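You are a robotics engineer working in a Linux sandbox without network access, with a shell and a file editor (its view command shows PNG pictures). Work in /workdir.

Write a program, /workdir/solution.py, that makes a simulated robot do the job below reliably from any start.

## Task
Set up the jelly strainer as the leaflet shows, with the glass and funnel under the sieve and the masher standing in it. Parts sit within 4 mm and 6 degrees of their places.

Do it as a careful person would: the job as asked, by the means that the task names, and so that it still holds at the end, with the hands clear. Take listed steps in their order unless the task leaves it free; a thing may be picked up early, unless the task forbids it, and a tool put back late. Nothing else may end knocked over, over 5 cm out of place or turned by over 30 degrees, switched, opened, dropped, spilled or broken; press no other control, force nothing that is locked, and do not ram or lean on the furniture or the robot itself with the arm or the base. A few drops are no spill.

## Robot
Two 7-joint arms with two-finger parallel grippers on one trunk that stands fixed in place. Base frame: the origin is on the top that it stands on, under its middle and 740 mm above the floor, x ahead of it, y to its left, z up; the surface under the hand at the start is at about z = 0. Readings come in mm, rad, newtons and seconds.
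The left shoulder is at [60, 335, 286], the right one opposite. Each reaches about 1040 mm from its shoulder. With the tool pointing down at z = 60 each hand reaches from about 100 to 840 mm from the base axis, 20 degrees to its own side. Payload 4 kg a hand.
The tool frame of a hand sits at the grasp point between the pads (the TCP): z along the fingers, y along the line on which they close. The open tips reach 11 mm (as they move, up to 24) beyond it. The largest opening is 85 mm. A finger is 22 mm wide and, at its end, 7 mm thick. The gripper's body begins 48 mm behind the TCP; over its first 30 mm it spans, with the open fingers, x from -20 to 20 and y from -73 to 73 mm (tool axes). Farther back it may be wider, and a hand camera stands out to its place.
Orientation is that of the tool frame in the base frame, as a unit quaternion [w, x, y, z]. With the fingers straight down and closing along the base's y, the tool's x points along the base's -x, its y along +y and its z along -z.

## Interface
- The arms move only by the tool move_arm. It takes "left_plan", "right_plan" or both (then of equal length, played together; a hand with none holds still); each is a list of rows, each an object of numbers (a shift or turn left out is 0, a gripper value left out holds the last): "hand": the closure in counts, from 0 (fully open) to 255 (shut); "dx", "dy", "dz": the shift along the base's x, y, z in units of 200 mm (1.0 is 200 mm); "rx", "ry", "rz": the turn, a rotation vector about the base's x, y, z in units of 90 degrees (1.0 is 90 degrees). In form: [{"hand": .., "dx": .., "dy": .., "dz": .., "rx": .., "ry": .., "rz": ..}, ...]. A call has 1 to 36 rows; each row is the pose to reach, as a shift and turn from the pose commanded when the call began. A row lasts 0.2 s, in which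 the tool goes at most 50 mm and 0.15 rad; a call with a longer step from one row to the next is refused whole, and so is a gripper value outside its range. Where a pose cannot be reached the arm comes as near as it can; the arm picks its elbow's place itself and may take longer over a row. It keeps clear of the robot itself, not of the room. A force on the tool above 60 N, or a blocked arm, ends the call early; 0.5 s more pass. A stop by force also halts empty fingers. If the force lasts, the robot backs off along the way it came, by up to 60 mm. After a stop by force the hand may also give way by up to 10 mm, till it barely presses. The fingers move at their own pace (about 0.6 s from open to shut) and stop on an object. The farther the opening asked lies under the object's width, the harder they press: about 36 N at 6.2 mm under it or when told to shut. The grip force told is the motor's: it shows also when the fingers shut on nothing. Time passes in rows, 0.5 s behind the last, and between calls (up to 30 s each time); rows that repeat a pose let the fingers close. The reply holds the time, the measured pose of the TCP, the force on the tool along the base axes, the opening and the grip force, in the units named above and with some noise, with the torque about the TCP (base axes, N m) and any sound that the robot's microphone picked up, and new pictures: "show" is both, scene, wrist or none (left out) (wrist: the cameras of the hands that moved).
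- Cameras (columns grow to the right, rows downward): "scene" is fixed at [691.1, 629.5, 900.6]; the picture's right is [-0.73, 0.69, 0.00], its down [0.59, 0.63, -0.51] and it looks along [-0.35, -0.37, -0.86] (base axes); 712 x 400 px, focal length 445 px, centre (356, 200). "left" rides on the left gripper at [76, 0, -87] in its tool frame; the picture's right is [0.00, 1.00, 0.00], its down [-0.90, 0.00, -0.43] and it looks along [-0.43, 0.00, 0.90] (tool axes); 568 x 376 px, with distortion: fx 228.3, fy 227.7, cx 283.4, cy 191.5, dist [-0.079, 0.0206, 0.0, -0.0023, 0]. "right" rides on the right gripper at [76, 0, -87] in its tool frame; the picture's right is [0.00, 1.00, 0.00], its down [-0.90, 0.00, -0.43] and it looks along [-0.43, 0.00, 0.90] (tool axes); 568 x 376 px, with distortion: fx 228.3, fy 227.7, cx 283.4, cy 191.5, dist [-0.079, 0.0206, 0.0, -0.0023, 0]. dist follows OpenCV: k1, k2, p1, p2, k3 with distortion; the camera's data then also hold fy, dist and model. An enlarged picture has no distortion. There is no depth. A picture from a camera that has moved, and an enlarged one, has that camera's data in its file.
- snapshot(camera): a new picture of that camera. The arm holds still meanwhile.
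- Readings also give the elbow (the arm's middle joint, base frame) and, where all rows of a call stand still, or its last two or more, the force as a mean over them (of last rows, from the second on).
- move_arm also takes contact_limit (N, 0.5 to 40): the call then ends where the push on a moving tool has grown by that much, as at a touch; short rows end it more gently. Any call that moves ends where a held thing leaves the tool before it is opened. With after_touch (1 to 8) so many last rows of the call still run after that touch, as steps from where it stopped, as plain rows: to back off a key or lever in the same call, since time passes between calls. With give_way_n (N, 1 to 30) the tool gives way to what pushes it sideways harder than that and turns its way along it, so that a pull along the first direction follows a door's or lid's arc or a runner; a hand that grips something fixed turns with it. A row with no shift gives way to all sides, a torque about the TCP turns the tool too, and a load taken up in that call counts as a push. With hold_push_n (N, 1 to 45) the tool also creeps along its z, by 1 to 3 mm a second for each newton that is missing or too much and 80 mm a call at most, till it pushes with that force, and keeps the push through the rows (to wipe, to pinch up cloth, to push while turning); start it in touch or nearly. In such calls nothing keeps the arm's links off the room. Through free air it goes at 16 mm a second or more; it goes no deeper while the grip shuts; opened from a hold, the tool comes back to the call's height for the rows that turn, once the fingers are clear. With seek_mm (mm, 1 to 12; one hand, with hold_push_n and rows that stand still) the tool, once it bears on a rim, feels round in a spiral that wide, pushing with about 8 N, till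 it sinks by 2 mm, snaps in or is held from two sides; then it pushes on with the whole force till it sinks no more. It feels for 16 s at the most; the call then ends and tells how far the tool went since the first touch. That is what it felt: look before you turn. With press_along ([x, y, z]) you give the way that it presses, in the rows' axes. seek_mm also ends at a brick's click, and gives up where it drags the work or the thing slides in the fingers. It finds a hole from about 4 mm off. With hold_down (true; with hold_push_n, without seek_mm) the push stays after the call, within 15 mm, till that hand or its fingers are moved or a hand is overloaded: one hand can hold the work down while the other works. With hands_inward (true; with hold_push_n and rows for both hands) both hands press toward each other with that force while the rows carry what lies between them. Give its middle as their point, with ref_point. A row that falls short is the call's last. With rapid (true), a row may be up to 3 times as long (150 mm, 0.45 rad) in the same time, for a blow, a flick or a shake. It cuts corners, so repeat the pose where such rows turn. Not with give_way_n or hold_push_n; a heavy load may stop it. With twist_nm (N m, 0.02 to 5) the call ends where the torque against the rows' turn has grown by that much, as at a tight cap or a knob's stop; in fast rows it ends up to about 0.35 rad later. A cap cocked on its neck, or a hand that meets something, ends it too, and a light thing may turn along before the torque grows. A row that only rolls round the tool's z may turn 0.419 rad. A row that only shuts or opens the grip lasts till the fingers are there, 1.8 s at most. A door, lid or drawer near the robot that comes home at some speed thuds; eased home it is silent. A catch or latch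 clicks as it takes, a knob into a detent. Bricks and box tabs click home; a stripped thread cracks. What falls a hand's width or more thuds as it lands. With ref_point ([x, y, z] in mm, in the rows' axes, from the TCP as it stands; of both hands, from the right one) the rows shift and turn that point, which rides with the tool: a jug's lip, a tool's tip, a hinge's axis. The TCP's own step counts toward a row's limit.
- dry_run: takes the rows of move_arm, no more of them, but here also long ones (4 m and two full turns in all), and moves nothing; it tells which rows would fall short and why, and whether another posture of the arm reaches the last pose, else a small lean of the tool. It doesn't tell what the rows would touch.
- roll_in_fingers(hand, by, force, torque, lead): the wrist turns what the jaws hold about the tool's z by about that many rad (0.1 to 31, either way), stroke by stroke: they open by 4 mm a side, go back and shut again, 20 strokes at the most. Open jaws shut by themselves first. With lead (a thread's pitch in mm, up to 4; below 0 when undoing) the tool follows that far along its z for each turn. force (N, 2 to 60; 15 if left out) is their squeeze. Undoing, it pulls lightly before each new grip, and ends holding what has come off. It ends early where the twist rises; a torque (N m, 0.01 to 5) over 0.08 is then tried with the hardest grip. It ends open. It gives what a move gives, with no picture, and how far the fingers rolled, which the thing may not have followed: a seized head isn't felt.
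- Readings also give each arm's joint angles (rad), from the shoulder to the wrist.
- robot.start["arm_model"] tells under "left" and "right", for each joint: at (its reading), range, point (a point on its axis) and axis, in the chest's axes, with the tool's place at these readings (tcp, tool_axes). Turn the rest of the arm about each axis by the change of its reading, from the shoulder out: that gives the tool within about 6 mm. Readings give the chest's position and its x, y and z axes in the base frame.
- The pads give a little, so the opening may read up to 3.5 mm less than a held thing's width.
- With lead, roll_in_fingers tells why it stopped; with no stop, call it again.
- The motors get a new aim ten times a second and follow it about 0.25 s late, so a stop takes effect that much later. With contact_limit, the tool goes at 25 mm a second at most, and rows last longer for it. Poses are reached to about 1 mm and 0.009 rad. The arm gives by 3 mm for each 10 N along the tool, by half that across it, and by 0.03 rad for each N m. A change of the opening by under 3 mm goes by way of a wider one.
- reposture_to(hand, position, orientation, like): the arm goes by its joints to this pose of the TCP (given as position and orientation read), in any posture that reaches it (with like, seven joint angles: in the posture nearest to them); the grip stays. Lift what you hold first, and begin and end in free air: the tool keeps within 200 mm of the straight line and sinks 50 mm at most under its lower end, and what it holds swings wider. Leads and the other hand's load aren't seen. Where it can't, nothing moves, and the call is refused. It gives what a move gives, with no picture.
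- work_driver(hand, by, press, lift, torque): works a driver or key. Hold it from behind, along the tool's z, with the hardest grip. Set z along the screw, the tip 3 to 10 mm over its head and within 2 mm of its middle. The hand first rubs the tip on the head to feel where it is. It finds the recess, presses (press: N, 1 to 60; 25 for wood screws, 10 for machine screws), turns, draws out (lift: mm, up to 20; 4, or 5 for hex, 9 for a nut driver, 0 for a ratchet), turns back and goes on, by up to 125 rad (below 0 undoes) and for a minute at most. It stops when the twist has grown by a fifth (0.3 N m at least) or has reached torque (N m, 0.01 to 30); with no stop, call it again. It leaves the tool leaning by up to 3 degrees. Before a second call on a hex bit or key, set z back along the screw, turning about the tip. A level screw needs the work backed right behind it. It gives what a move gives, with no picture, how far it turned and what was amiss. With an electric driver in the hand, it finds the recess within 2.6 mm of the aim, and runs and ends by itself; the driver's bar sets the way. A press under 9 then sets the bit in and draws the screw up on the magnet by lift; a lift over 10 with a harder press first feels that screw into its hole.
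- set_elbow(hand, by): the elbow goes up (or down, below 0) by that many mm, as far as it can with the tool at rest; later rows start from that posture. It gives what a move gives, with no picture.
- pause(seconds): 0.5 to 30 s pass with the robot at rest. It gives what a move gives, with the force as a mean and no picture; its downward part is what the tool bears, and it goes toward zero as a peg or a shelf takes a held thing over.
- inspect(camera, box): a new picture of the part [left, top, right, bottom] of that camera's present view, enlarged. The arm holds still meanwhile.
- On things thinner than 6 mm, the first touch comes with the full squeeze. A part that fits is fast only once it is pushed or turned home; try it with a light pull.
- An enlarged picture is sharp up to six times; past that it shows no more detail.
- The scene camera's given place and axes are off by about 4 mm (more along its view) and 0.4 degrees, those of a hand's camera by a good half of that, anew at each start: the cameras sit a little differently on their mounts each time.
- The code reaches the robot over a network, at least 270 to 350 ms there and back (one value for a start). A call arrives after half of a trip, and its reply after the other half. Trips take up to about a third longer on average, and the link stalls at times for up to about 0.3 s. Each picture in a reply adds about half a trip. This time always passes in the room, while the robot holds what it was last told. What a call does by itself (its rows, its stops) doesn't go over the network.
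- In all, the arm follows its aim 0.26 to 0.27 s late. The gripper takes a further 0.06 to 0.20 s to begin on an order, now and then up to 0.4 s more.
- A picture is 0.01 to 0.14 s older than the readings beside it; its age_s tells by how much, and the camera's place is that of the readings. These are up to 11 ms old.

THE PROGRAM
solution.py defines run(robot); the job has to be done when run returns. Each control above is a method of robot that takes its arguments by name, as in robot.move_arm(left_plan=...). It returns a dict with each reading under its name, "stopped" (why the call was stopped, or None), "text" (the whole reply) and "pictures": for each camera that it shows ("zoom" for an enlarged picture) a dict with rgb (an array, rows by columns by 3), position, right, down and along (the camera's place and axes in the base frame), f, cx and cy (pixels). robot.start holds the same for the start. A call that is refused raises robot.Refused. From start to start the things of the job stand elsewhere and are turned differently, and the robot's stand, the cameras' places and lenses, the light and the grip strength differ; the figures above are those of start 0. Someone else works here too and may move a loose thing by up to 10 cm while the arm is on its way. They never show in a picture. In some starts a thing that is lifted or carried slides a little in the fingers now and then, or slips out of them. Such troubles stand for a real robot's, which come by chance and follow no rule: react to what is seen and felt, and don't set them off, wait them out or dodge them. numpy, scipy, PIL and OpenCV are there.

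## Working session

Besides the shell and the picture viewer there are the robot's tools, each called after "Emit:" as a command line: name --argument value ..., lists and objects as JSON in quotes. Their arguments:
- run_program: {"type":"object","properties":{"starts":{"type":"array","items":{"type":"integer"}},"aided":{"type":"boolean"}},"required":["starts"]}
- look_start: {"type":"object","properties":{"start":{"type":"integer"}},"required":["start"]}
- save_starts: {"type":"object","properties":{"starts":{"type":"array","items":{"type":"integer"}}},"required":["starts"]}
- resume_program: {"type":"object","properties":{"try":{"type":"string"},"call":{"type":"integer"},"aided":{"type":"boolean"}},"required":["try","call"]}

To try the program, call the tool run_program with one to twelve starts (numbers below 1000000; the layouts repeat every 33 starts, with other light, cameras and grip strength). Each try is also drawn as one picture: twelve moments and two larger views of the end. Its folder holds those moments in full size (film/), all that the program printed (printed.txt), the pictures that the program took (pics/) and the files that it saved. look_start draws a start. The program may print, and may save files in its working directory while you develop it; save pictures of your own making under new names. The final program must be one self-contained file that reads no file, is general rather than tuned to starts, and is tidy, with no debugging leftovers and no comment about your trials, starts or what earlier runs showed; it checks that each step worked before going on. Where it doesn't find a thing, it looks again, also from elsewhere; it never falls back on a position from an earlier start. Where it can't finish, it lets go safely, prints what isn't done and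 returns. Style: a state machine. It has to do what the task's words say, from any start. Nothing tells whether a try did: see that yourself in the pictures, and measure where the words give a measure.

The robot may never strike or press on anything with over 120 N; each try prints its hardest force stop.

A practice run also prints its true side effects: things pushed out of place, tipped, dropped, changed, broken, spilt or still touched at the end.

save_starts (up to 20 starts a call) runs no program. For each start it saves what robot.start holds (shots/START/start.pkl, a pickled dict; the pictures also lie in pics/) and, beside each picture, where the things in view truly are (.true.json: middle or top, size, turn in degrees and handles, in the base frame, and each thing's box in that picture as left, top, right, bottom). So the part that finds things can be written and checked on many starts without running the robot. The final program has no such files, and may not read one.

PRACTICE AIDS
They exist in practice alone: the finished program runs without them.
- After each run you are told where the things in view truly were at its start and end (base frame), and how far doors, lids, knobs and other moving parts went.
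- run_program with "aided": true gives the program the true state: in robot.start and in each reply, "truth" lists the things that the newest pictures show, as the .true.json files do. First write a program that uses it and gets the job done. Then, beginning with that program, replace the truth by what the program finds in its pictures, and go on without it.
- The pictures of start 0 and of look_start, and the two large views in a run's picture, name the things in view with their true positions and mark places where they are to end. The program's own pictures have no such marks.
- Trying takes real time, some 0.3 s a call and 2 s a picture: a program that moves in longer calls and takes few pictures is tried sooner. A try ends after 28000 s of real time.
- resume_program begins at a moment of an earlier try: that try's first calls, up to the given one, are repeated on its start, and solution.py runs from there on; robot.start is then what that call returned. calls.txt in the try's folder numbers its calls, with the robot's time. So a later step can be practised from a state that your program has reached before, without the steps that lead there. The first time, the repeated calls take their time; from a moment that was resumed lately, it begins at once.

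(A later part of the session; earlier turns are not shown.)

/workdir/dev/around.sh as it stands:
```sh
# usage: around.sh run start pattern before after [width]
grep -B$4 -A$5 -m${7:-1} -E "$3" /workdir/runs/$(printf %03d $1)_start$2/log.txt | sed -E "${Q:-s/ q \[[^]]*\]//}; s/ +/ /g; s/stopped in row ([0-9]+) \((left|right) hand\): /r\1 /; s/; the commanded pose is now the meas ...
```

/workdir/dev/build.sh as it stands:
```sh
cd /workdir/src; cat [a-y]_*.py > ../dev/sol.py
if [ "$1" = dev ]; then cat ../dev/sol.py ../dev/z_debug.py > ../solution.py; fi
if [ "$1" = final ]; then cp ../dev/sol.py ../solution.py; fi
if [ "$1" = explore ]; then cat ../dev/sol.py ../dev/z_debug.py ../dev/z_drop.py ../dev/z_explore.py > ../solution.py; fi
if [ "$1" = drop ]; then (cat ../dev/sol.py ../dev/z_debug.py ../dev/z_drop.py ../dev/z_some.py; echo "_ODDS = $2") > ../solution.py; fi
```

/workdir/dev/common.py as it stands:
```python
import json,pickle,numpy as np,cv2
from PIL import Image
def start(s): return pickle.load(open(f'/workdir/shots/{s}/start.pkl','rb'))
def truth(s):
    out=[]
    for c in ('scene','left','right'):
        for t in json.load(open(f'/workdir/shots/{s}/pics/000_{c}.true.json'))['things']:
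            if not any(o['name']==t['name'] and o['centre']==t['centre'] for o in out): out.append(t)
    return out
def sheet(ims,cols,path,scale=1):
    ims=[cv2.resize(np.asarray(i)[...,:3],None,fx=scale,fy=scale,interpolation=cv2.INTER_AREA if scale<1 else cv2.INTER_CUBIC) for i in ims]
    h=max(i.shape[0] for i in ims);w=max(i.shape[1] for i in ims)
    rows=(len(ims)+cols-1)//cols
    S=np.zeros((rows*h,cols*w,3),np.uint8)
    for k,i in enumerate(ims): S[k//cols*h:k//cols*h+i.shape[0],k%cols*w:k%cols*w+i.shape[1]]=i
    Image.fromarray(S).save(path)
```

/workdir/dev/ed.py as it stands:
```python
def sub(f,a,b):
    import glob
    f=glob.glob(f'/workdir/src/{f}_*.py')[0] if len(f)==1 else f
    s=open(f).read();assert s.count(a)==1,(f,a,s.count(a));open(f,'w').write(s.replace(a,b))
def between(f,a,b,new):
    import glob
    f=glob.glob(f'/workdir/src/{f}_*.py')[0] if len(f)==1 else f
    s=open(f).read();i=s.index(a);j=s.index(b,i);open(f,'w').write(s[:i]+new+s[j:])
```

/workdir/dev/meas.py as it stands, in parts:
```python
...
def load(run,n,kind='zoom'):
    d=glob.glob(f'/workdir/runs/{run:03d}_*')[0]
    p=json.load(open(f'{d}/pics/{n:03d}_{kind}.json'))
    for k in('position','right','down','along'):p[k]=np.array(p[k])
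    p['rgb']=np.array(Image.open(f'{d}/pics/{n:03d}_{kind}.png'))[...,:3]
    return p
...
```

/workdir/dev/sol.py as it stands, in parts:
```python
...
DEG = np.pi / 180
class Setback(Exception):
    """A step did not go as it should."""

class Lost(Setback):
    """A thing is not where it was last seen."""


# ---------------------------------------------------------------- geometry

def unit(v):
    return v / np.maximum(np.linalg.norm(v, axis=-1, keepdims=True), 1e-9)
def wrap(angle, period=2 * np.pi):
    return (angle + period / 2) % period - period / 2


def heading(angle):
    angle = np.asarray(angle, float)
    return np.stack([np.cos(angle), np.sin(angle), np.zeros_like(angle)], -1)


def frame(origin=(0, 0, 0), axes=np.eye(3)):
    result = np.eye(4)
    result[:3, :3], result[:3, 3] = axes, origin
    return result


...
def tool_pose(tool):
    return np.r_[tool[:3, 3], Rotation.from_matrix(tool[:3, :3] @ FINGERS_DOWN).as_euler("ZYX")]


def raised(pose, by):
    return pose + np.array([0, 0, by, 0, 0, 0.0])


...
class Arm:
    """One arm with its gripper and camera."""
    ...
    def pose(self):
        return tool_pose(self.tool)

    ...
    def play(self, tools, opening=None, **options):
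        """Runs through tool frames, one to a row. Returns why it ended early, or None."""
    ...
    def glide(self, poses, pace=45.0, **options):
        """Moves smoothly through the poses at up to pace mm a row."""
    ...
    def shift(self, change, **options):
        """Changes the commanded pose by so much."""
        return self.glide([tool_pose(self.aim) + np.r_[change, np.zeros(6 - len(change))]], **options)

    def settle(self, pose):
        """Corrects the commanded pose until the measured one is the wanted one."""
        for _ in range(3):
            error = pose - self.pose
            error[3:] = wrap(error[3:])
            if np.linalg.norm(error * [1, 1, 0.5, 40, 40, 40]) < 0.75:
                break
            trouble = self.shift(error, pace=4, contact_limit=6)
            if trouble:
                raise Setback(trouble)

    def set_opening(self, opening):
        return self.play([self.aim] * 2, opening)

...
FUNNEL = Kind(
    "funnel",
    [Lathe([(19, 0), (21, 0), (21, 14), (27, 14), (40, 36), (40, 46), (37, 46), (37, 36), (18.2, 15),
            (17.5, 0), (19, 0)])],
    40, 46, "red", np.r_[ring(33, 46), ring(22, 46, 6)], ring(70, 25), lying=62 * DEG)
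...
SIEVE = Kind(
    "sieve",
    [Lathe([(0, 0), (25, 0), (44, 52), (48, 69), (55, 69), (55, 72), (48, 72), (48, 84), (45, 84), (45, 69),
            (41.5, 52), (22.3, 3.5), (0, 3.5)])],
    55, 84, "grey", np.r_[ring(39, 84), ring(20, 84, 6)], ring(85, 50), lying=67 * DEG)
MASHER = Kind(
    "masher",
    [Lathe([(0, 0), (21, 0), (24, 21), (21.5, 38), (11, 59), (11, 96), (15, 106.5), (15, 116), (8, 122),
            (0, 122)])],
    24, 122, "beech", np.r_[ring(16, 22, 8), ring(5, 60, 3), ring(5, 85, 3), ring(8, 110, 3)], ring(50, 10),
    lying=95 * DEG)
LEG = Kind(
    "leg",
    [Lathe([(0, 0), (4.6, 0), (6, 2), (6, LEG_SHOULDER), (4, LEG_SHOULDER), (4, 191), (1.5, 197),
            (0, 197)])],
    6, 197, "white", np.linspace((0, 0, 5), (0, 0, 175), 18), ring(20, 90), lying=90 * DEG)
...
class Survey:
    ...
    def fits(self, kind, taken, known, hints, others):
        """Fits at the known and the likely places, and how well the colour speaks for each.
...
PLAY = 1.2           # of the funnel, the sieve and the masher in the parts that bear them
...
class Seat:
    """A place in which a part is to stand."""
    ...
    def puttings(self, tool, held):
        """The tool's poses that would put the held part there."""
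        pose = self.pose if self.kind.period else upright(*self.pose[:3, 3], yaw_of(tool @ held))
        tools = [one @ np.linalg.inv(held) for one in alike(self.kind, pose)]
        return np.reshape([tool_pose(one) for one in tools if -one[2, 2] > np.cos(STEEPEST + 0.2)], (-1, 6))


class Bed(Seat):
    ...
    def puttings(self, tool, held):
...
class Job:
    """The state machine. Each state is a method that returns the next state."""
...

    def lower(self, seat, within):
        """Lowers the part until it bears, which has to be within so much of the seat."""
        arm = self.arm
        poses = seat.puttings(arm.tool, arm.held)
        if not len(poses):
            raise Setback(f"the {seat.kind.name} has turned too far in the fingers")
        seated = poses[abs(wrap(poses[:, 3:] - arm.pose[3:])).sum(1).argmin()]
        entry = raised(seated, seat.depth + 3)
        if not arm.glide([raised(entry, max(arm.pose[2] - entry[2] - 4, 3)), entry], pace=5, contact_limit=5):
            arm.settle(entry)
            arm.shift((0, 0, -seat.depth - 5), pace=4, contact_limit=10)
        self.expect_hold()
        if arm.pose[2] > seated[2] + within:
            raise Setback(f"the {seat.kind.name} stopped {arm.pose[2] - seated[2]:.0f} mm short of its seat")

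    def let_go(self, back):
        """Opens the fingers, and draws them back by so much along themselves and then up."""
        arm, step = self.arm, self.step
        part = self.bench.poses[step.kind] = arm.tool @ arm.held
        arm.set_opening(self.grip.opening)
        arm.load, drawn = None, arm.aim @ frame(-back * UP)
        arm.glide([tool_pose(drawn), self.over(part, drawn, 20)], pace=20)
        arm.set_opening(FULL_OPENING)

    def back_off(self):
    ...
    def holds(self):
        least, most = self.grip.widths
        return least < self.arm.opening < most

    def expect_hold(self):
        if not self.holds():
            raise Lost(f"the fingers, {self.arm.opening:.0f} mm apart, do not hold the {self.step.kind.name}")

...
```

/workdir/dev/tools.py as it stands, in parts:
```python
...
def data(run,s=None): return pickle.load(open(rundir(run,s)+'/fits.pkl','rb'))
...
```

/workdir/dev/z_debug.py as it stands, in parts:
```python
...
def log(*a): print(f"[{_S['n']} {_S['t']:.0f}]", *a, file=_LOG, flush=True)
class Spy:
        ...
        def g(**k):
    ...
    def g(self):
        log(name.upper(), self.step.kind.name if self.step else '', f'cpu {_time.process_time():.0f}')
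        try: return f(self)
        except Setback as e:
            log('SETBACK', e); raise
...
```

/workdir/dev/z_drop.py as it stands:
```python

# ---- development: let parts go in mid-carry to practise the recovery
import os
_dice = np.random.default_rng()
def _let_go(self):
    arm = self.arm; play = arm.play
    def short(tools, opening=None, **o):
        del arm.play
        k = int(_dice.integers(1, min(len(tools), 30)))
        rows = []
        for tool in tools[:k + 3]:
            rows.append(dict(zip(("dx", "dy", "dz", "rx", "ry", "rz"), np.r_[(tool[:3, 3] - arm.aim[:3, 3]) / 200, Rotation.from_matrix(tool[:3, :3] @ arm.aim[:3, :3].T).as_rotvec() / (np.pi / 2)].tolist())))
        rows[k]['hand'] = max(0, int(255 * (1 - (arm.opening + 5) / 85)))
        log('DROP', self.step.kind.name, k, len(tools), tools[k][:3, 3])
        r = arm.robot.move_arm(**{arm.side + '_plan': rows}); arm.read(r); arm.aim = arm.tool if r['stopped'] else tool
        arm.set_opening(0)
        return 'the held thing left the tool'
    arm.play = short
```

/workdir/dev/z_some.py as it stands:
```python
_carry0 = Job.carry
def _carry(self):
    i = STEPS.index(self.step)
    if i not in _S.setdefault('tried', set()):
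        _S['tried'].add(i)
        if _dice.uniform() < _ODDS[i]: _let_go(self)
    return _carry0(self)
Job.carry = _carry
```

Emit:
run_program --starts '[240,232]' --aided true

```text
start 240: the program ran to its end; ended at 579 s after 293 calls; force stops 0; side effects: none; picture: runs/032_start240/film.png
truly, at the start (base frame, mm): strainer foot middle [229.0, 105.0, 24.0], turned -85.0 degrees; strainer leg middle [330.0, 352.0, 107.0], turned -103.0 degrees; strainer leg middle [319.0, 303.0, 107.0], turned -103.0 degrees; strainer leg middle [307.0, 255.0, 107.0], turned -103.0 degrees; jelly glass middle [458.0, 85.0, 39.0], turned 163.0 degrees; jam funnel middle [160.0, 411.0, 23.0], turned 166.0 degrees; sieve hoop middle [148.0, -140.0, 8.0], turned 12.0 degrees; cone sieve middle [293.0, -317.0, 42.0], turned 127.0 degrees; wooden masher middle [287.0, -94.0, 61.0], turned 118.0 degrees; leaflet middle [651.0, 117.0, 133.0], turned -96.0 degrees; leg block middle [319.0, 304.0, 19.0], turned -103.0 degrees; windfall quince middle [603.0, -326.0, 42.0], turned -90.0 degrees; stewing pan middle [580.0, 605.0, 46.0], turned 75.0 degrees; windfall quince middle [521.0, -411.0, 42.0], turned 10.0 degrees
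truly, at the end (base frame, mm): strainer foot middle [229.0, 105.0, 24.0], turned -85.0 degrees; strainer leg middle [199.0, 42.0, 112.0], turned -107.0 degrees; strainer leg middle [188.0, 163.0, 112.0], turned -88.0 degrees; strainer leg middle [298.0, 112.0, 112.0], turned -133.0 degrees; jelly glass middle [228.0, 105.0, 52.0], turned 66.0 degrees; jam funnel middle [228.0, 106.0, 100.0], turned 166.0 degrees; sieve hoop middle [221.0, 116.0, 199.0], turned 35.0 degrees; cone sieve middle [230.0, 105.0, 180.0], turned 128.0 degrees; wooden masher middle [230.0, 105.0, 203.0], turned 118.0 degrees; leg block middle [319.0, 303.0, 19.0], turned -103.0 degrees; windfall quince middle [521.0, -411.0, 42.0], turned 10.0 degrees
carry: stopped in row 9 (left hand): the held thing left the tool; the commanded pose is now the measured one
insert: the funnel stopped 13 mm short of its seat
insert: the funnel stopped 14 mm short of its seat
insert: the funnel stopped 13 mm short of its seat
The strainer is set up.

start 232: the program ran to its end; ended at 491 s after 233 calls; force stops 0; side effects: none; picture: runs/032_start232/film.png
truly, at the start (base frame, mm): strainer foot middle [363.0, 84.0, 24.0], turned 88.0 degrees; strainer leg middle [313.0, 320.0, 107.0], turned -91.0 degrees; strainer leg middle [312.0, 270.0, 107.0], turned -91.0 degrees; strainer leg middle [311.0, 220.0, 107.0], turned -91.0 degrees; jelly glass middle [428.0, 304.0, 39.0], turned 148.0 degrees; jam funnel middle [200.0, 315.0, 23.0], turned 19.0 degrees; sieve hoop middle [164.0, -120.0, 8.0], turned -3.0 degrees; cone sieve middle [383.0, -205.0, 42.0], turned -101.0 degrees; wooden masher middle [94.0, 79.0, 61.0], turned 52.0 degrees; leaflet middle [635.0,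 137.0, 133.0], turned -91.0 degrees; leg block middle [312.0, 270.0, 19.0], turned -91.0 degrees; stewing pan middle [580.0, 605.0, 46.0], turned 75.0 degrees
truly, at the end (base frame, mm): strainer foot middle [363.0, 84.0, 24.0], turned 88.0 degrees; strainer leg middle [396.0, 22.0, 112.0], turned -98.0 degrees; strainer leg middle [293.0, 87.0, 112.0], turned -86.0 degrees; strainer leg middle [401.0, 143.0, 112.0], turned -91.0 degrees; jelly glass middle [362.0, 85.0, 52.0], turned 140.0 degrees; jam funnel middle [363.0, 85.0, 100.0], turned 18.0 degrees; sieve hoop middle [370.0, 94.0, 199.0], turned -33.0 degrees; cone sieve middle [364.0, 84.0, 180.0], turned -101.0 degrees; wooden masher middle [364.0, 84.0, 203.0], turned 52.0 degrees; windfall quince middle [521.0, -411.0, 42.0], turned 10.0 degrees; leg block middle [312.0, 270.0, 19.0], turned -91.0 degrees
The strainer is set up.
```

```bash
cd /workdir && awk '/CHECK glass/{p=1} /APPROACH leg/{p=0} p' runs/032_start240/log.txt | grep -E "fit |contact_limit|SETBACK" | sed -E 's/ q \[[^]]*\]//; s/ +/ /g; s/stopped in row ([0-9]+).*/TOUCH/; s/\{.contact_limit.: ([0-9]+)\}/cl\1/; s/,//g; s/^\[[0-9 ]*\]//' | cut -c1-130; grep calib runs/032_start240/log.txt; cd dev; python - <<'EOF'
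from tools import *
for f in data(32,240)['fits']:
    if f['name'] in('funnel',):print([(t['name'][-6:],t['centre'],t['tilt']) for t in f['truth'] if t['name'][-4:] in('nnel','lass')],tool_pose(f['view'][2])[3:]/DEG)
EOF
```

```text
 fit 25 glass m0.58 n257 [228.15 106.08 12.98] d [ 0.04 1.11 -0.02] [ 0.03 0.24 -0. ] lean 0.2 E[ 0.3 -0.9 -0. ] 0
 fit 26 funnel m0.67 n240 [160.8 412.45 0. ] d [ 0.57 -0.9 0. ] [0. 0. 0.] lean 0.0 E[0.8 1.5 0. ] 0
 move l 2 cl6 [155.6 411.4 62.8] F [-0.3 0.7 -0.5] w 85.3 0.0 
 move l 2 cl6 [157.2 409.5 62.6] F [-0.6 -0.5 0.0] w 85.3 0.1 
 move l 2 cl6 [155.3 409.9 61.6] F [-0.2 -0.5 -0.6] w 85.3 0.0 
 move l 7 cl4 [154.5 409.0 31.5] F [-0.7 -0.4 0.5] w 85.3 0.0 
 fit 27 funnel m0.52 n195 [161.17 412.31 0. ] d [ 0.37 -0.15 0. ] [0. 0. 0.] lean 0.0 E[1.2 1.3 0. ] 0
 move l 2 cl6 [156.8 409.9 32.9] F [-0.3 -0.1 1.1] w 85.3 0.1 
 fit 28 funnel m0.65 n168 [229.58 107.65 118.2 ] d [ 0.73 1.59 -0.4 ] [ 0.3 -0.31 0.11] lean 0.5 E[ 1.5 1.5 -0.8] 0
 fit 29 foot m0.76 n363 [229.33 106.95 0. ] d [1.22 1.98 0. ] [0. 0. 0.13] lean 0.0 E[ 0.3 1.9 -0.5] 0
 move l 6 cl5 [225.7 104.1 127.8] F [0.0 -0.4 -0.5] w 77.1 43.3 
 move l 2 cl6 [223.4 103.3 127.8] F [-0.3 1.7 -0.5] w 77.1 43.6 
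 move l 2 cl6 [224.8 103.0 127.4] F [-0.1 0.2 -0.7] w 77.1 43.4 
 move l 6 cl10 [226.0 102.8 123.6] F [0.3 -0.7 0.8] w 77.1 43.2 TOUCH
 SETBACK the funnel stopped 13 mm short of its seat
 fit 30 funnel m0.67 n168 [228.12 106.99 119.82] d [-0.04 -0.37 0.35] [-0.03 -0.07 -0.05] lean 0.4 E[ 2.1 1.8 -0.2] 0
 fit 31 foot m0.65 n366 [229.48 106.35 0. ] d [ 0.15 -0.59 0. ] [ 0. 0. -0.06] lean 0.0 E[ 0.5 1.4 -0.5] 0
 move l 7 cl5 [223.0 103.0 127.2] F [0.4 0.0 -0.6] w 77.1 43.9 
 move l 2 cl6 [225.5 101.9 126.8] F [-0.1 -0.6 -0.4] w 77.1 43.7 
 move l 2 cl6 [223.5 103.6 127.7] F [0.1 -0.2 -0.4] w 77.1 43.2 
 move l 2 cl6 [225.0 102.8 127.2] F [-0.4 -0.1 -1.1] w 77.1 43.9 
 move l 6 cl10 [225.0 102.4 123.8] F [0.2 0.7 1.2] w 77.1 42.9 TOUCH
 SETBACK the funnel stopped 14 mm short of its seat
 fit 32 funnel m0.65 n168 [229.33 106.11 118.89] d [-0.47 -0.39 0.08] [-0.34 0.55 -0.02] lean 0.6 E[ 1.5 1.3 -0.1] 1
 fit 33 foot m0.66 n365 [229.69 106.17 0. ] d [ 0.21 -0.18 0. ] [0. 0. 0.02] lean 0.0 E[ 0.7 1.2 -0.5] 0
 move l 7 cl5 [225.2 103.1 127.1] F [0.4 0.2 0.5] w 77.1 43.4 
 move l 6 cl10 [225.0 102.5 123.2] F [0.3 -0.3 -0.2] w 77.1 43.5 TOUCH
 SETBACK the funnel stopped 13 mm short of its seat
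 fit 34 funnel m0.64 n166 [229.51 106.89 119.45] d [-0.6 -0.16 -0.12] [-0.41 0.98 0.1 ] lean 0.9 E[ 1.9 1.9 -0.5] 1
 fit 35 foot m0.55 n368 [229.31 106.57 0. ] d [-0.39 0.4 0. ] [0. 0. 0.08] lean 0.0 E[ 0.3 1.6 -0.5] 0
 move l 7 cl5 [224.9 103.7 126.9] F [0.6 0.0 -0.2] w 77.1 43.2 
 move l 6 cl10 [225.0 104.0 110.0] F [-0.5 0.6 4.7] w 77.1 42.9 
 fit 36 funnel m0.75 n222 [228.58 106.49 76.46] d [-0.73 -0.08 -0.54] [ 0.13 -0.01 0. ] lean 0.1 E[ 0.6 0.4 -0.5] 0
[24 59]   calib [ 1.95  2.52 -2.07] [ 0.26  0.16 -0.17] [228.95 105.96   0.  ] miss 0.19
[35 86]   calib [ 1.41  1.67 -2.76] [ 0.15 -0.1   0.  ] [228.89 104.88   0.  ] miss 0.14
[(' glass', [228.0, 107.0, 52.0], 0), ('funnel', [160.0, 411.0, 23.0], 0)] [-149.86  -33.65   -0.14]
[(' glass', [228.0, 107.0, 52.0], 0), ('funnel', [160.0, 411.0, 23.0], 0)] [-150.14  -34.27    0.31]
[(' glass', [228.0, 107.0, 52.0], 0), ('funnel', [228.0, 106.0, 142.0], 0)] [-150.37  -33.65   -0.07]
[(' glass', [229.0, 106.0, 52.0], 0), ('funnel', [226.0, 105.0, 143.0], 0)] [-150.2   -33.99   -0.4 ]
[(' glass', [229.0, 106.0, 52.0], 0), ('funnel', [228.0, 105.0, 142.0], 1)] [-150.56  -34.09    0.26]
[(' glass', [229.0, 105.0, 52.0], 0), ('funnel', [228.0, 105.0, 143.0], 1)] [-150.    -33.41   -0.26]
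[(' glass', [228.0, 105.0, 52.0], 0), ('funnel', [228.0, 106.0, 100.0], 0)] [-150.17  -32.41    0.04]
[(' glass', [228.0, 105.0, 52.0], 0), ('funnel', [228.0, 106.0, 100.0], 0)] [ -0.03 -24.99   0.25]
```

```bash
cd /workdir/dev && python - <<'EOF'
from ed import *
sub('i','''            arm.shift((0, 0, -seat.depth - 5), pace=4, contact_limit=10)
        self.expect_hold()''','''            arm.shift((0, 0, -seat.depth - 5), pace=4, contact_limit=10)
            if arm.pose[2] > seated[2] + within and self.holds() and arm.feel_down() > 1.5:
                arm.shift((0, 0, seated[2] - arm.pose[2] - 2), pace=4, contact_limit=10)
        self.expect_hold()''')
sub('c','''    def set_opening(self, opening):''','''    def feel_down(self):
        """Feels round for the opening on whose rim the load bears. Returns how far it has sunk."""
        height = self.pose[2]
        self.play([self.aim] * 2, seek_mm=3, hold_push_n=6, press_along=[0, 0, -1])
        return height - self.pose[2]

    def set_opening(self, opening):''')
EOF
cat > z_off.py <<'EOF'

_lower0 = Job.lower
_rng = np.random.default_rng(1)
def _lower(self, seat, within):
    if self.step not in _S.setdefault('off', set()):
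        _S['off'].add(self.step); o = (4 if seat.kind in (SIEVE, MASHER) else 2.6) * heading(_rng.uniform(0, 7)); log('OFFSET', o)
        seat = Seat(seat.kind, frame(o) @ seat.pose, seat.depth)
    return _lower0(self, seat, within)
Job.lower = _lower
_feel0 = Arm.feel_down
def _feel(self):
    r = _feel0(self); a = self.aim[:3, 3].copy(); self.play([self.aim] * 2); log('FELT', round(r, 1), 'aim', a, 'at', self.pose[:3]); return r
Arm.feel_down = _feel
EOF
sh build.sh; cat sol.py z_debug.py z_off.py > ../solution.py
```

```text
(no output)
```

Emit:
run_program --starts '[232]' --aided true

```text
start 232: the program ran to its end; ended at 723 s after 317 calls; force stops 0; side effects: none; picture: runs/033_start232/film.png
truly, at the start (base frame, mm): strainer foot middle [363.0, 84.0, 24.0], turned 88.0 degrees; strainer leg middle [313.0, 320.0, 107.0], turned -91.0 degrees; strainer leg middle [312.0, 270.0, 107.0], turned -91.0 degrees; strainer leg middle [311.0, 220.0, 107.0], turned -91.0 degrees; jelly glass middle [428.0, 304.0, 39.0], turned 148.0 degrees; jam funnel middle [200.0, 315.0, 23.0], turned 19.0 degrees; sieve hoop middle [164.0, -120.0, 8.0], turned -3.0 degrees; cone sieve middle [383.0, -205.0, 42.0], turned -101.0 degrees; wooden masher middle [94.0, 79.0, 61.0], turned 52.0 degrees; leaflet middle [635.0, 137.0, 133.0], turned -91.0 degrees; leg block middle [312.0, 270.0, 19.0], turned -91.0 degrees; stewing pan middle [580.0, 605.0, 46.0], turned 75.0 degrees
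truly, at the end (base frame, mm): strainer foot middle [363.0, 84.0, 24.0], turned 88.0 degrees; strainer leg middle [396.0, 22.0, 112.0], turned -78.0 degrees; strainer leg middle [293.0, 87.0, 112.0], turned -84.0 degrees; strainer leg middle [401.0, 143.0, 112.0], turned -95.0 degrees; jelly glass middle [364.0, 85.0, 52.0], turned 145.0 degrees; jam funnel middle [366.0, 86.0, 100.0], turned 21.0 degrees; sieve hoop middle [370.0, 95.0, 199.0], turned -33.0 degrees; cone sieve middle [365.0, 83.0, 180.0], turned -102.0 degrees; wooden masher middle [363.0, 84.0, 203.0], turned 51.0 degrees; leg block middle [312.0, 270.0, 19.0], turned -91.0 degrees; windfall quince middle [521.0, -411.0, 42.0], turned 10.0 degrees
approach: the funnel is not where it was
insert: the leg stopped 32 mm short of its seat
insert: the leg stopped 34 mm short of its seat
insert: the leg stopped 32 mm short of its seat
The strainer is set up.
```

```bash
cd /workdir && cat > dev/seeks.sh <<'EOF'
grep -E -B1 -A$2 "seek_mm" $1/log.txt | grep -vE "^\[[0-9 ]*\] [A-Z]{5,} [a-z]* cpu" | sed -E 's/ q \[[^]]*\]//; s/ +/ /g; s/stopped in row [0-9]+ \([a-z]* hand\): the force on the tool changed.*/TOUCH/; s/\{.contact_limit.: ([0-9]+)\}/cl\1/; s/,//g' | cut -c1-${3:-420}
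EOF
sh dev/seeks.sh $(ls -d runs/*start232 | tail -1) 4 | head -34
```

```text
[60 136] move l 11 cl10 [363.2 84.2 67.5] F [2.6 1.0 -0.4] w 53.7 20.4 TOUCH
[61 149] move l 2 {'seek_mm': 3} [365.2 82.7 64.9] F [1.0 -0.1 0.3] w 53.7 20.7 stopped in row 2 (left hand): it sank and bears again or is held from two sides; the commanded pose is now the measured one {'the left tool went since the first touch': [1.8 -1.6 -2.4]}
[62 150] move l 2 [365.3 82.8 64.9] F [-0.6 -1.4 0.4] w 53.7 20.5 
[62 150] FELT 2.6 aim [365.2 82.7 64.9] at [365.3 82.8 64.9]
[63 152] move l 2 cl10 [365.2 82.9 64.8] F [-2.9 1.5 7.5] w 53.7 19.5 
--
[143 345] move l 11 cl10 [402.3 146.8 206.7] F [0.3 0.1 1.0] w 11.8 21.1 TOUCH
[144 362] move l 2 {'seek_mm': 3} [402.7 149.2 205.5] F [-0.1 0.2 5.9] w 11.8 20.4 {'the left tool went since the first touch': [-0.1 2.9 -1.2]}
[145 364] move l 2 [402.6 148.9 205.5] F [0.6 -0.1 6.6] w 11.8 20.9 
[145 364] FELT 1.2 aim [402.3 146.8 206.7] at [402.6 148.9 205.5]
[145 364] SETBACK the leg stopped 32 mm short of its seat
--
[181 431] move l 11 cl10 [296.5 88.5 206.1] F [-0.2 0.8 -0.3] w 12.0 21.1 TOUCH
[182 448] move l 2 {'seek_mm': 3} [295.5 91.7 204.9] F [0.0 -0.3 5.9] w 12.0 20.9 {'the left tool went since the first touch': [0.1 2.9 -1.3]}
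[183 450] move l 2 [295.2 92.0 204.9] F [-0.7 -0.1 4.6] w 12.0 21.4 
[183 450] FELT 1.2 aim [296.5 88.5 206.1] at [295.2 92. 204.9]
[183 450] SETBACK the leg stopped 32 mm short of its seat
--
[248 565] move l 8 cl10 [332.4 41.5 227.7] F [0.9 -0.8 -1.5] w 6.8 21.2 TOUCH
[249 584] move l 2 {'seek_mm': 3} [335.1 37.7 217.3] F [-0.6 -0.1 4.4] w 6.4 20.9 {'the left tool went since the first touch': [2.7 -3.4 -0.3]}
[250 586] move l 2 [335.2 37.7 217.3] F [-0.2 1.8 4.0] w 6.4 20.5 
[250 586] FELT 10.4 aim [332.4 41.5 227.7] at [335.2 37.7 217.3]
[251 587] move l 2 cl10 [335.0 37.7 217.3] F [-0.7 1.6 5.2] w 6.4 21.0 
```

```bash
cd /workdir/dev && python - <<'EOF'
from ed import *
sub('a','''class Lost(Setback):
    """A thing is not where it was last seen."""
''','''class Lost(Setback):
    """A thing is not where it was last seen."""


class Stuck(Setback):
    """A part did not go down to its seat."""
''')
sub('c','''        self.play([self.aim] * 2, seek_mm=3, hold_push_n=6, press_along=[0, 0, -1])
''','''        self.play([self.aim] * 2, seek_mm=3, hold_push_n=6, press_along=[0, 0, -1])
        self.aim = self.tool
''')
between('i','    def lower(self, seat, within):','    def let_go(','''    def lower(self, seat, within):
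        """Lowers the part until it bears, which has to be within so much of the seat.

        A short part that lands on a rim is felt in; one that keeps landing there is aimed a little aside.
        """
        arm = self.arm
        poses = seat.puttings(arm.tool, arm.held)
        if not len(poses):
            raise Setback(f"the {seat.kind.name} has turned too far in the fingers")
        seated = poses[abs(wrap(poses[:, 3:] - arm.pose[3:])).sum(1).argmin()]
        entry, misses = raised(seated, seat.depth + 3), sum(isinstance(one, Stuck) for one in self.setbacks)
        if misses > 1:
            entry[:3] += PLAY * heading(misses * 135 * DEG)
        if not arm.glide([raised(entry, max(arm.pose[2] - entry[2] - 4, 3)), entry], pace=5, contact_limit=5):
            arm.settle(entry)
            arm.shift((0, 0, -seat.depth - 5), pace=4, contact_limit=10)
            on_rim = seat.depth and arm.pose[2] > seated[2] + within and self.holds()
            if on_rim and seat.kind is not LEG and arm.feel_down() > 1.5:
                arm.shift((0, 0, seated[2] - arm.pose[2] - 2), pace=4, contact_limit=10)
        self.expect_hold()
        if arm.pose[2] > seated[2] + within:
            raise Stuck(f"the {seat.kind.name} stopped {arm.pose[2] - seated[2]:.0f} mm short of its seat")

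''')
EOF
python - <<'EOF'
# how the measured pose answers small corrections
from tools import *
R=[]
for d in sorted(glob.glob('/workdir/runs/02[56]_*')):
    M=pickle.load(open(d+'/fits.pkl','rb'))['moves']
    for a,b in zip(M,M[1:]):
        if b[3]==6 and not b[4] and not a[4] and a[1]==b[1]: R.append(np.r_[(b[5]-a[5])[:2],(np.array(b[6])-a[6])[:2]])
R=np.array(R);c,m=R[:,:2],R[:,2:];n=np.linalg.norm(c,axis=1)
for lo,hi in((0,.8),(.8,1.2),(1.2,1.8),(1.8,3),(3,9)):
    k=(n>lo)&(n<=hi);g=(c[k]*m[k]).sum(1)/n[k]**2;print(lo,hi,k.sum(),'gain',g.mean().round(2),g.std().round(2),'resid',np.linalg.norm(m[k]-c[k],axis=1).mean().round(2))
E=[]
for d in sorted(glob.glob('/workdir/runs/02[56]_*')):
    M=pickle.load(open(d+'/fits.pkl','rb'))['moves']
    for a,b in zip(M,M[1:]):
        if b[3]==6 and not b[4] and not a[4] and a[1]==b[1]: E.append(np.r_[(a[6]-a[5])[:2],(b[6]-b[5])[:2]])
E=np.array(E);print('sd of error change',(E[:,:2]-E[:,2:]).std(0),'sd error',E.std(0))
EOF
```

```text
0 0.8 206 gain 1.3 3.13 resid 0.74
0.8 1.2 347 gain 1.26 0.53 resid 0.69
1.2 1.8 194 gain 1.29 0.4 resid 0.81
1.8 3 71 gain 1.29 0.31 resid 0.92
3 9 5 gain 1.07 0.11 resid 0.88
sd of error change [0.61 0.59] sd error [0.79 0.91 0.7  0.85]
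```

```bash
cd /workdir/dev && python - <<'EOF'
from ed import *
sub('c','''        for _ in range(3):
            error = pose - self.pose''','''        for gain in (0.85, 0.7, 0.55):
            error = pose - self.pose''')
sub('c','self.shift(error, pace=4','self.shift(gain * error, pace=4')
sub('z_off.py',"(4 if seat.kind in (SIEVE, MASHER) else 2.6)","{SIEVE: 5, MASHER: 6, LEG: 0, FUNNEL: 3.2}.get(seat.kind, 2.6)")
EOF
sh build.sh; cat sol.py z_debug.py z_off.py > ../solution.py
```

```text
(no output)
```

Emit:
run_program --starts '[11]' --aided true

```text
start 11: the program ran to its end; ended at 887 s after 385 calls; force stops 0; side effects: none; picture: runs/034_start11/film.png
truly, at the start (base frame, mm): strainer foot middle [212.0, 165.0, 24.0], turned -83.0 degrees; strainer leg middle [378.0, 419.0, 107.0], turned -114.0 degrees; strainer leg middle [358.0, 374.0, 107.0], turned -114.0 degrees; strainer leg middle [337.0, 328.0, 107.0], turned -114.0 degrees; jelly glass middle [239.0, 356.0, 39.0], turned -93.0 degrees; jam funnel middle [106.0, 454.0, 23.0], turned 116.0 degrees; sieve hoop middle [146.0, -102.0, 8.0], turned 168.0 degrees; cone sieve middle [372.0, -77.0, 42.0], turned -168.0 degrees; wooden masher middle [370.0, 213.0, 61.0], turned 32.0 degrees; leaflet middle [598.0, 204.0, 133.0], turned -96.0 degrees; stewing pan middle [530.0, 655.0, 46.0], turned 75.0 degrees; leg block middle [358.0, 374.0, 19.0], turned -114.0 degrees; windfall quince middle [553.0, -276.0, 42.0], turned -90.0 degrees
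truly, at the end (base frame, mm): strainer foot middle [212.0, 165.0, 24.0], turned -83.0 degrees; strainer leg middle [185.0, 100.0, 112.0], turned -114.0 degrees; strainer leg middle [169.0, 220.0, 112.0], turned -49.0 degrees; strainer leg middle [282.0, 174.0, 112.0], turned -129.0 degrees; jelly glass middle [213.0, 165.0, 52.0], turned -92.0 degrees; jam funnel middle [213.0, 164.0, 100.0], turned 59.0 degrees; sieve hoop middle [207.0, 153.0, 199.0], turned 158.0 degrees; cone sieve middle [214.0, 163.0, 180.0], turned -169.0 degrees; wooden masher middle [214.0, 163.0, 203.0], turned 153.0 degrees; windfall quince middle [471.0, -361.0, 42.0], turned 10.0 degrees; windfall quince middle [553.0, -276.0, 42.0], turned -90.0 degrees
carry: stopped in row 8 (left hand): the held thing left the tool; the commanded pose is now the measured one
lay_down: the masher has turned too far in the fingers
lay_down: the masher had to be put down for a new grip
lay_down: the masher had to be put down for a new grip
The strainer is set up.
```

```bash
cd /workdir && d=$(ls -d runs/*start11 | tail -1); sh dev/seeks.sh $d 3 250 | grep -v "move . 2 \[" | head -24; grep -A1 "CHECK" $d/log.txt | grep fit | sed -E 's/ +/ /g' | cut -c1-140
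```

```text
[54 127] move r 11 cl10 [210.5 164.8 66.7] F [1.4 -0.5 1.0] w 53.8 43.1 TOUCH
[55 138] move r 2 {'seek_mm': 3} [214.1 165.2 63.6] F [0.5 0.1 0.8] w 53.8 42.6 stopped in row 2 (right hand): it sank and bears again or is held from two sides; the commanded pose is now the measured one {'the right tool went since the first touch':
[56 139] FELT 3.1 aim [214.1 165.2 63.6] at [214.2 165.2 63.7]
[57 141] move r 2 cl10 [214.0 165.4 63.3] F [-2.3 -0.9 6.0] w 53.8 42.5 
--
[80 186] move l 6 cl10 [210.7 168.6 123.8] F [0.3 0.5 -0.6] w 77.5 40.4 TOUCH
[81 197] move l 2 {'seek_mm': 3} [208.6 164.5 110.0] F [0.8 -0.3 0.7] w 77.2 40.3 stopped in row 2 (left hand): it sank and bears again or is held from two sides; the commanded pose is now the measured one {'the left tool went since the first touch':
[82 199] FELT 13.8 aim [208.6 164.5 110. ] at [208.5 164.6 110. ]
[83 200] move l 2 cl10 [208.4 164.5 109.8] F [-0.3 -0.9 5.0] w 77.2 40.0 
[61 146] fit 22 glass m0.69 n209 [213.09 165.52 12.9 ] d [ 0.78 0.22 -0.1 ] [0.15 0.1 0. ] lean 0.2 E[ 0.2 0.4 -0.1] 0
[87 205] fit 27 funnel m0.75 n212 [213.15 162.9 76.81] d [ 0.95 -1.36 -0.19] [ 0.04 -0. -0. ] lean 0.0 E[ 0.2 -1.1 -0.2] 0
[108 246] fit 32 leg m0.91 n100 [281.38 173.47 12.84] d [ 0.07 -0.06 -0.16] [ 0.1 -0.02 0. ] lean 0.1 E[-0.6 -0.7 -0.7] 0
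[128 287] fit 37 leg m0.89 n100 [168.79 220.17 12.68] d [-0.33 0.16 -0.32] [-0.01 -0.05 0. ] lean 0.1 E[-0.3 0.2 -0.8] 0
[147 327] fit 42 leg m0.92 n100 [184.72 99.9 12.7 ] d [-0.13 0.03 -0.3 ] [-0.01 0.11 0. ] lean 0.1 E[-1.1 -0.1 -0.8] 0
[169 368] fit 50 hoop m0.76 n314 [211.09 164.59 191.04] d [-0.71 0.06 0.04] [-0.1 0.14 0.12] lean 0.2 E[ 4.1 11.6 0. ] 0
[190 412] fit 55 sieve m0.76 n278 [213.98 163.21 137.75] d [ 2.43 -1.26 -0.25] [ 0.05 -0.15 0. ] lean 0.2 E[-0.1 0.2 -0.3] 0
[373 856] fit 108 masher m0.75 n167 [215.26 164.13 142.03] d [ 2.17 -0.12 0.23] [ 0.24 -0.44 0. ] lean 0.5 E[0.8 0.9 0. ] 0
```

```bash
cd /workdir && cp src/* dev/bak2/ && sh dev/build.sh drop "[.45,.45,.2,.2,.2,.5,.5,.5]" && cat dev/story.py | head -30
```

```text
import re,sys,glob,numpy as np
def num(s): return ','.join(f'{float(x):.0f}' for x in s.split())
for d in sorted(glob.glob(f'/workdir/runs/{int(sys.argv[1]):03d}_start{sys.argv[2] if sys.argv[2:] else "*"}')):
    print('==',d.split('/')[-1],end='');on=False;st=''
    for l in open(d+'/log.txt'):
        m=re.match(r'\[(\d+) \d+\] ([A-Z_]+) (.*)',l)
        if m and m[2]=='DROP': print('\n'+m[1],'DROP',m[3].split('[')[0],num(m[3].split('[')[1][:-1]),end=' | ');on=True
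        elif m and m[2] in('SETBACK','REFUSED'):
            if m[3]!='the held thing left the tool': print(('' if on else '\n')+f'<{m[1]} {st[:3]}: '+re.sub(r'the |; the comm.*|stopped in ','',m[3])[:70]+'>',end=' ')
            on=True
        elif m:
            if m[2]=='APPROACH' and st=='CHECK': on=False
            st=m[2]
        if 'Error' in l: print(l.strip())
        m=re.search(r'fit (\d+) (\S+) .*?m([\d.]+) n(\d+) \[(.*?)\] d \[(.*?)\] \[(.*?)\] lean (\S+) ?(E\[(.*?)\] (\d+))?',l)
        if m and on and (m[2]!='foot' or float(m[3])<.6):
            print(f"{st[:3]}{m[1]}{'f'*(m[2]=='foot')} m{m[3][1:]} l{float(m[8]):.0f}"+(f"/{m[11]} e{np.linalg.norm(np.array(m[10].split(),float)):.0f}" if m[9] else ' e?')+(f" @{num(m[5])}" if st=='EXAMINE' else f" d{np.linalg.norm(np.array(m[6].split(),float)):.0f}"),end='; ')
    print()
```

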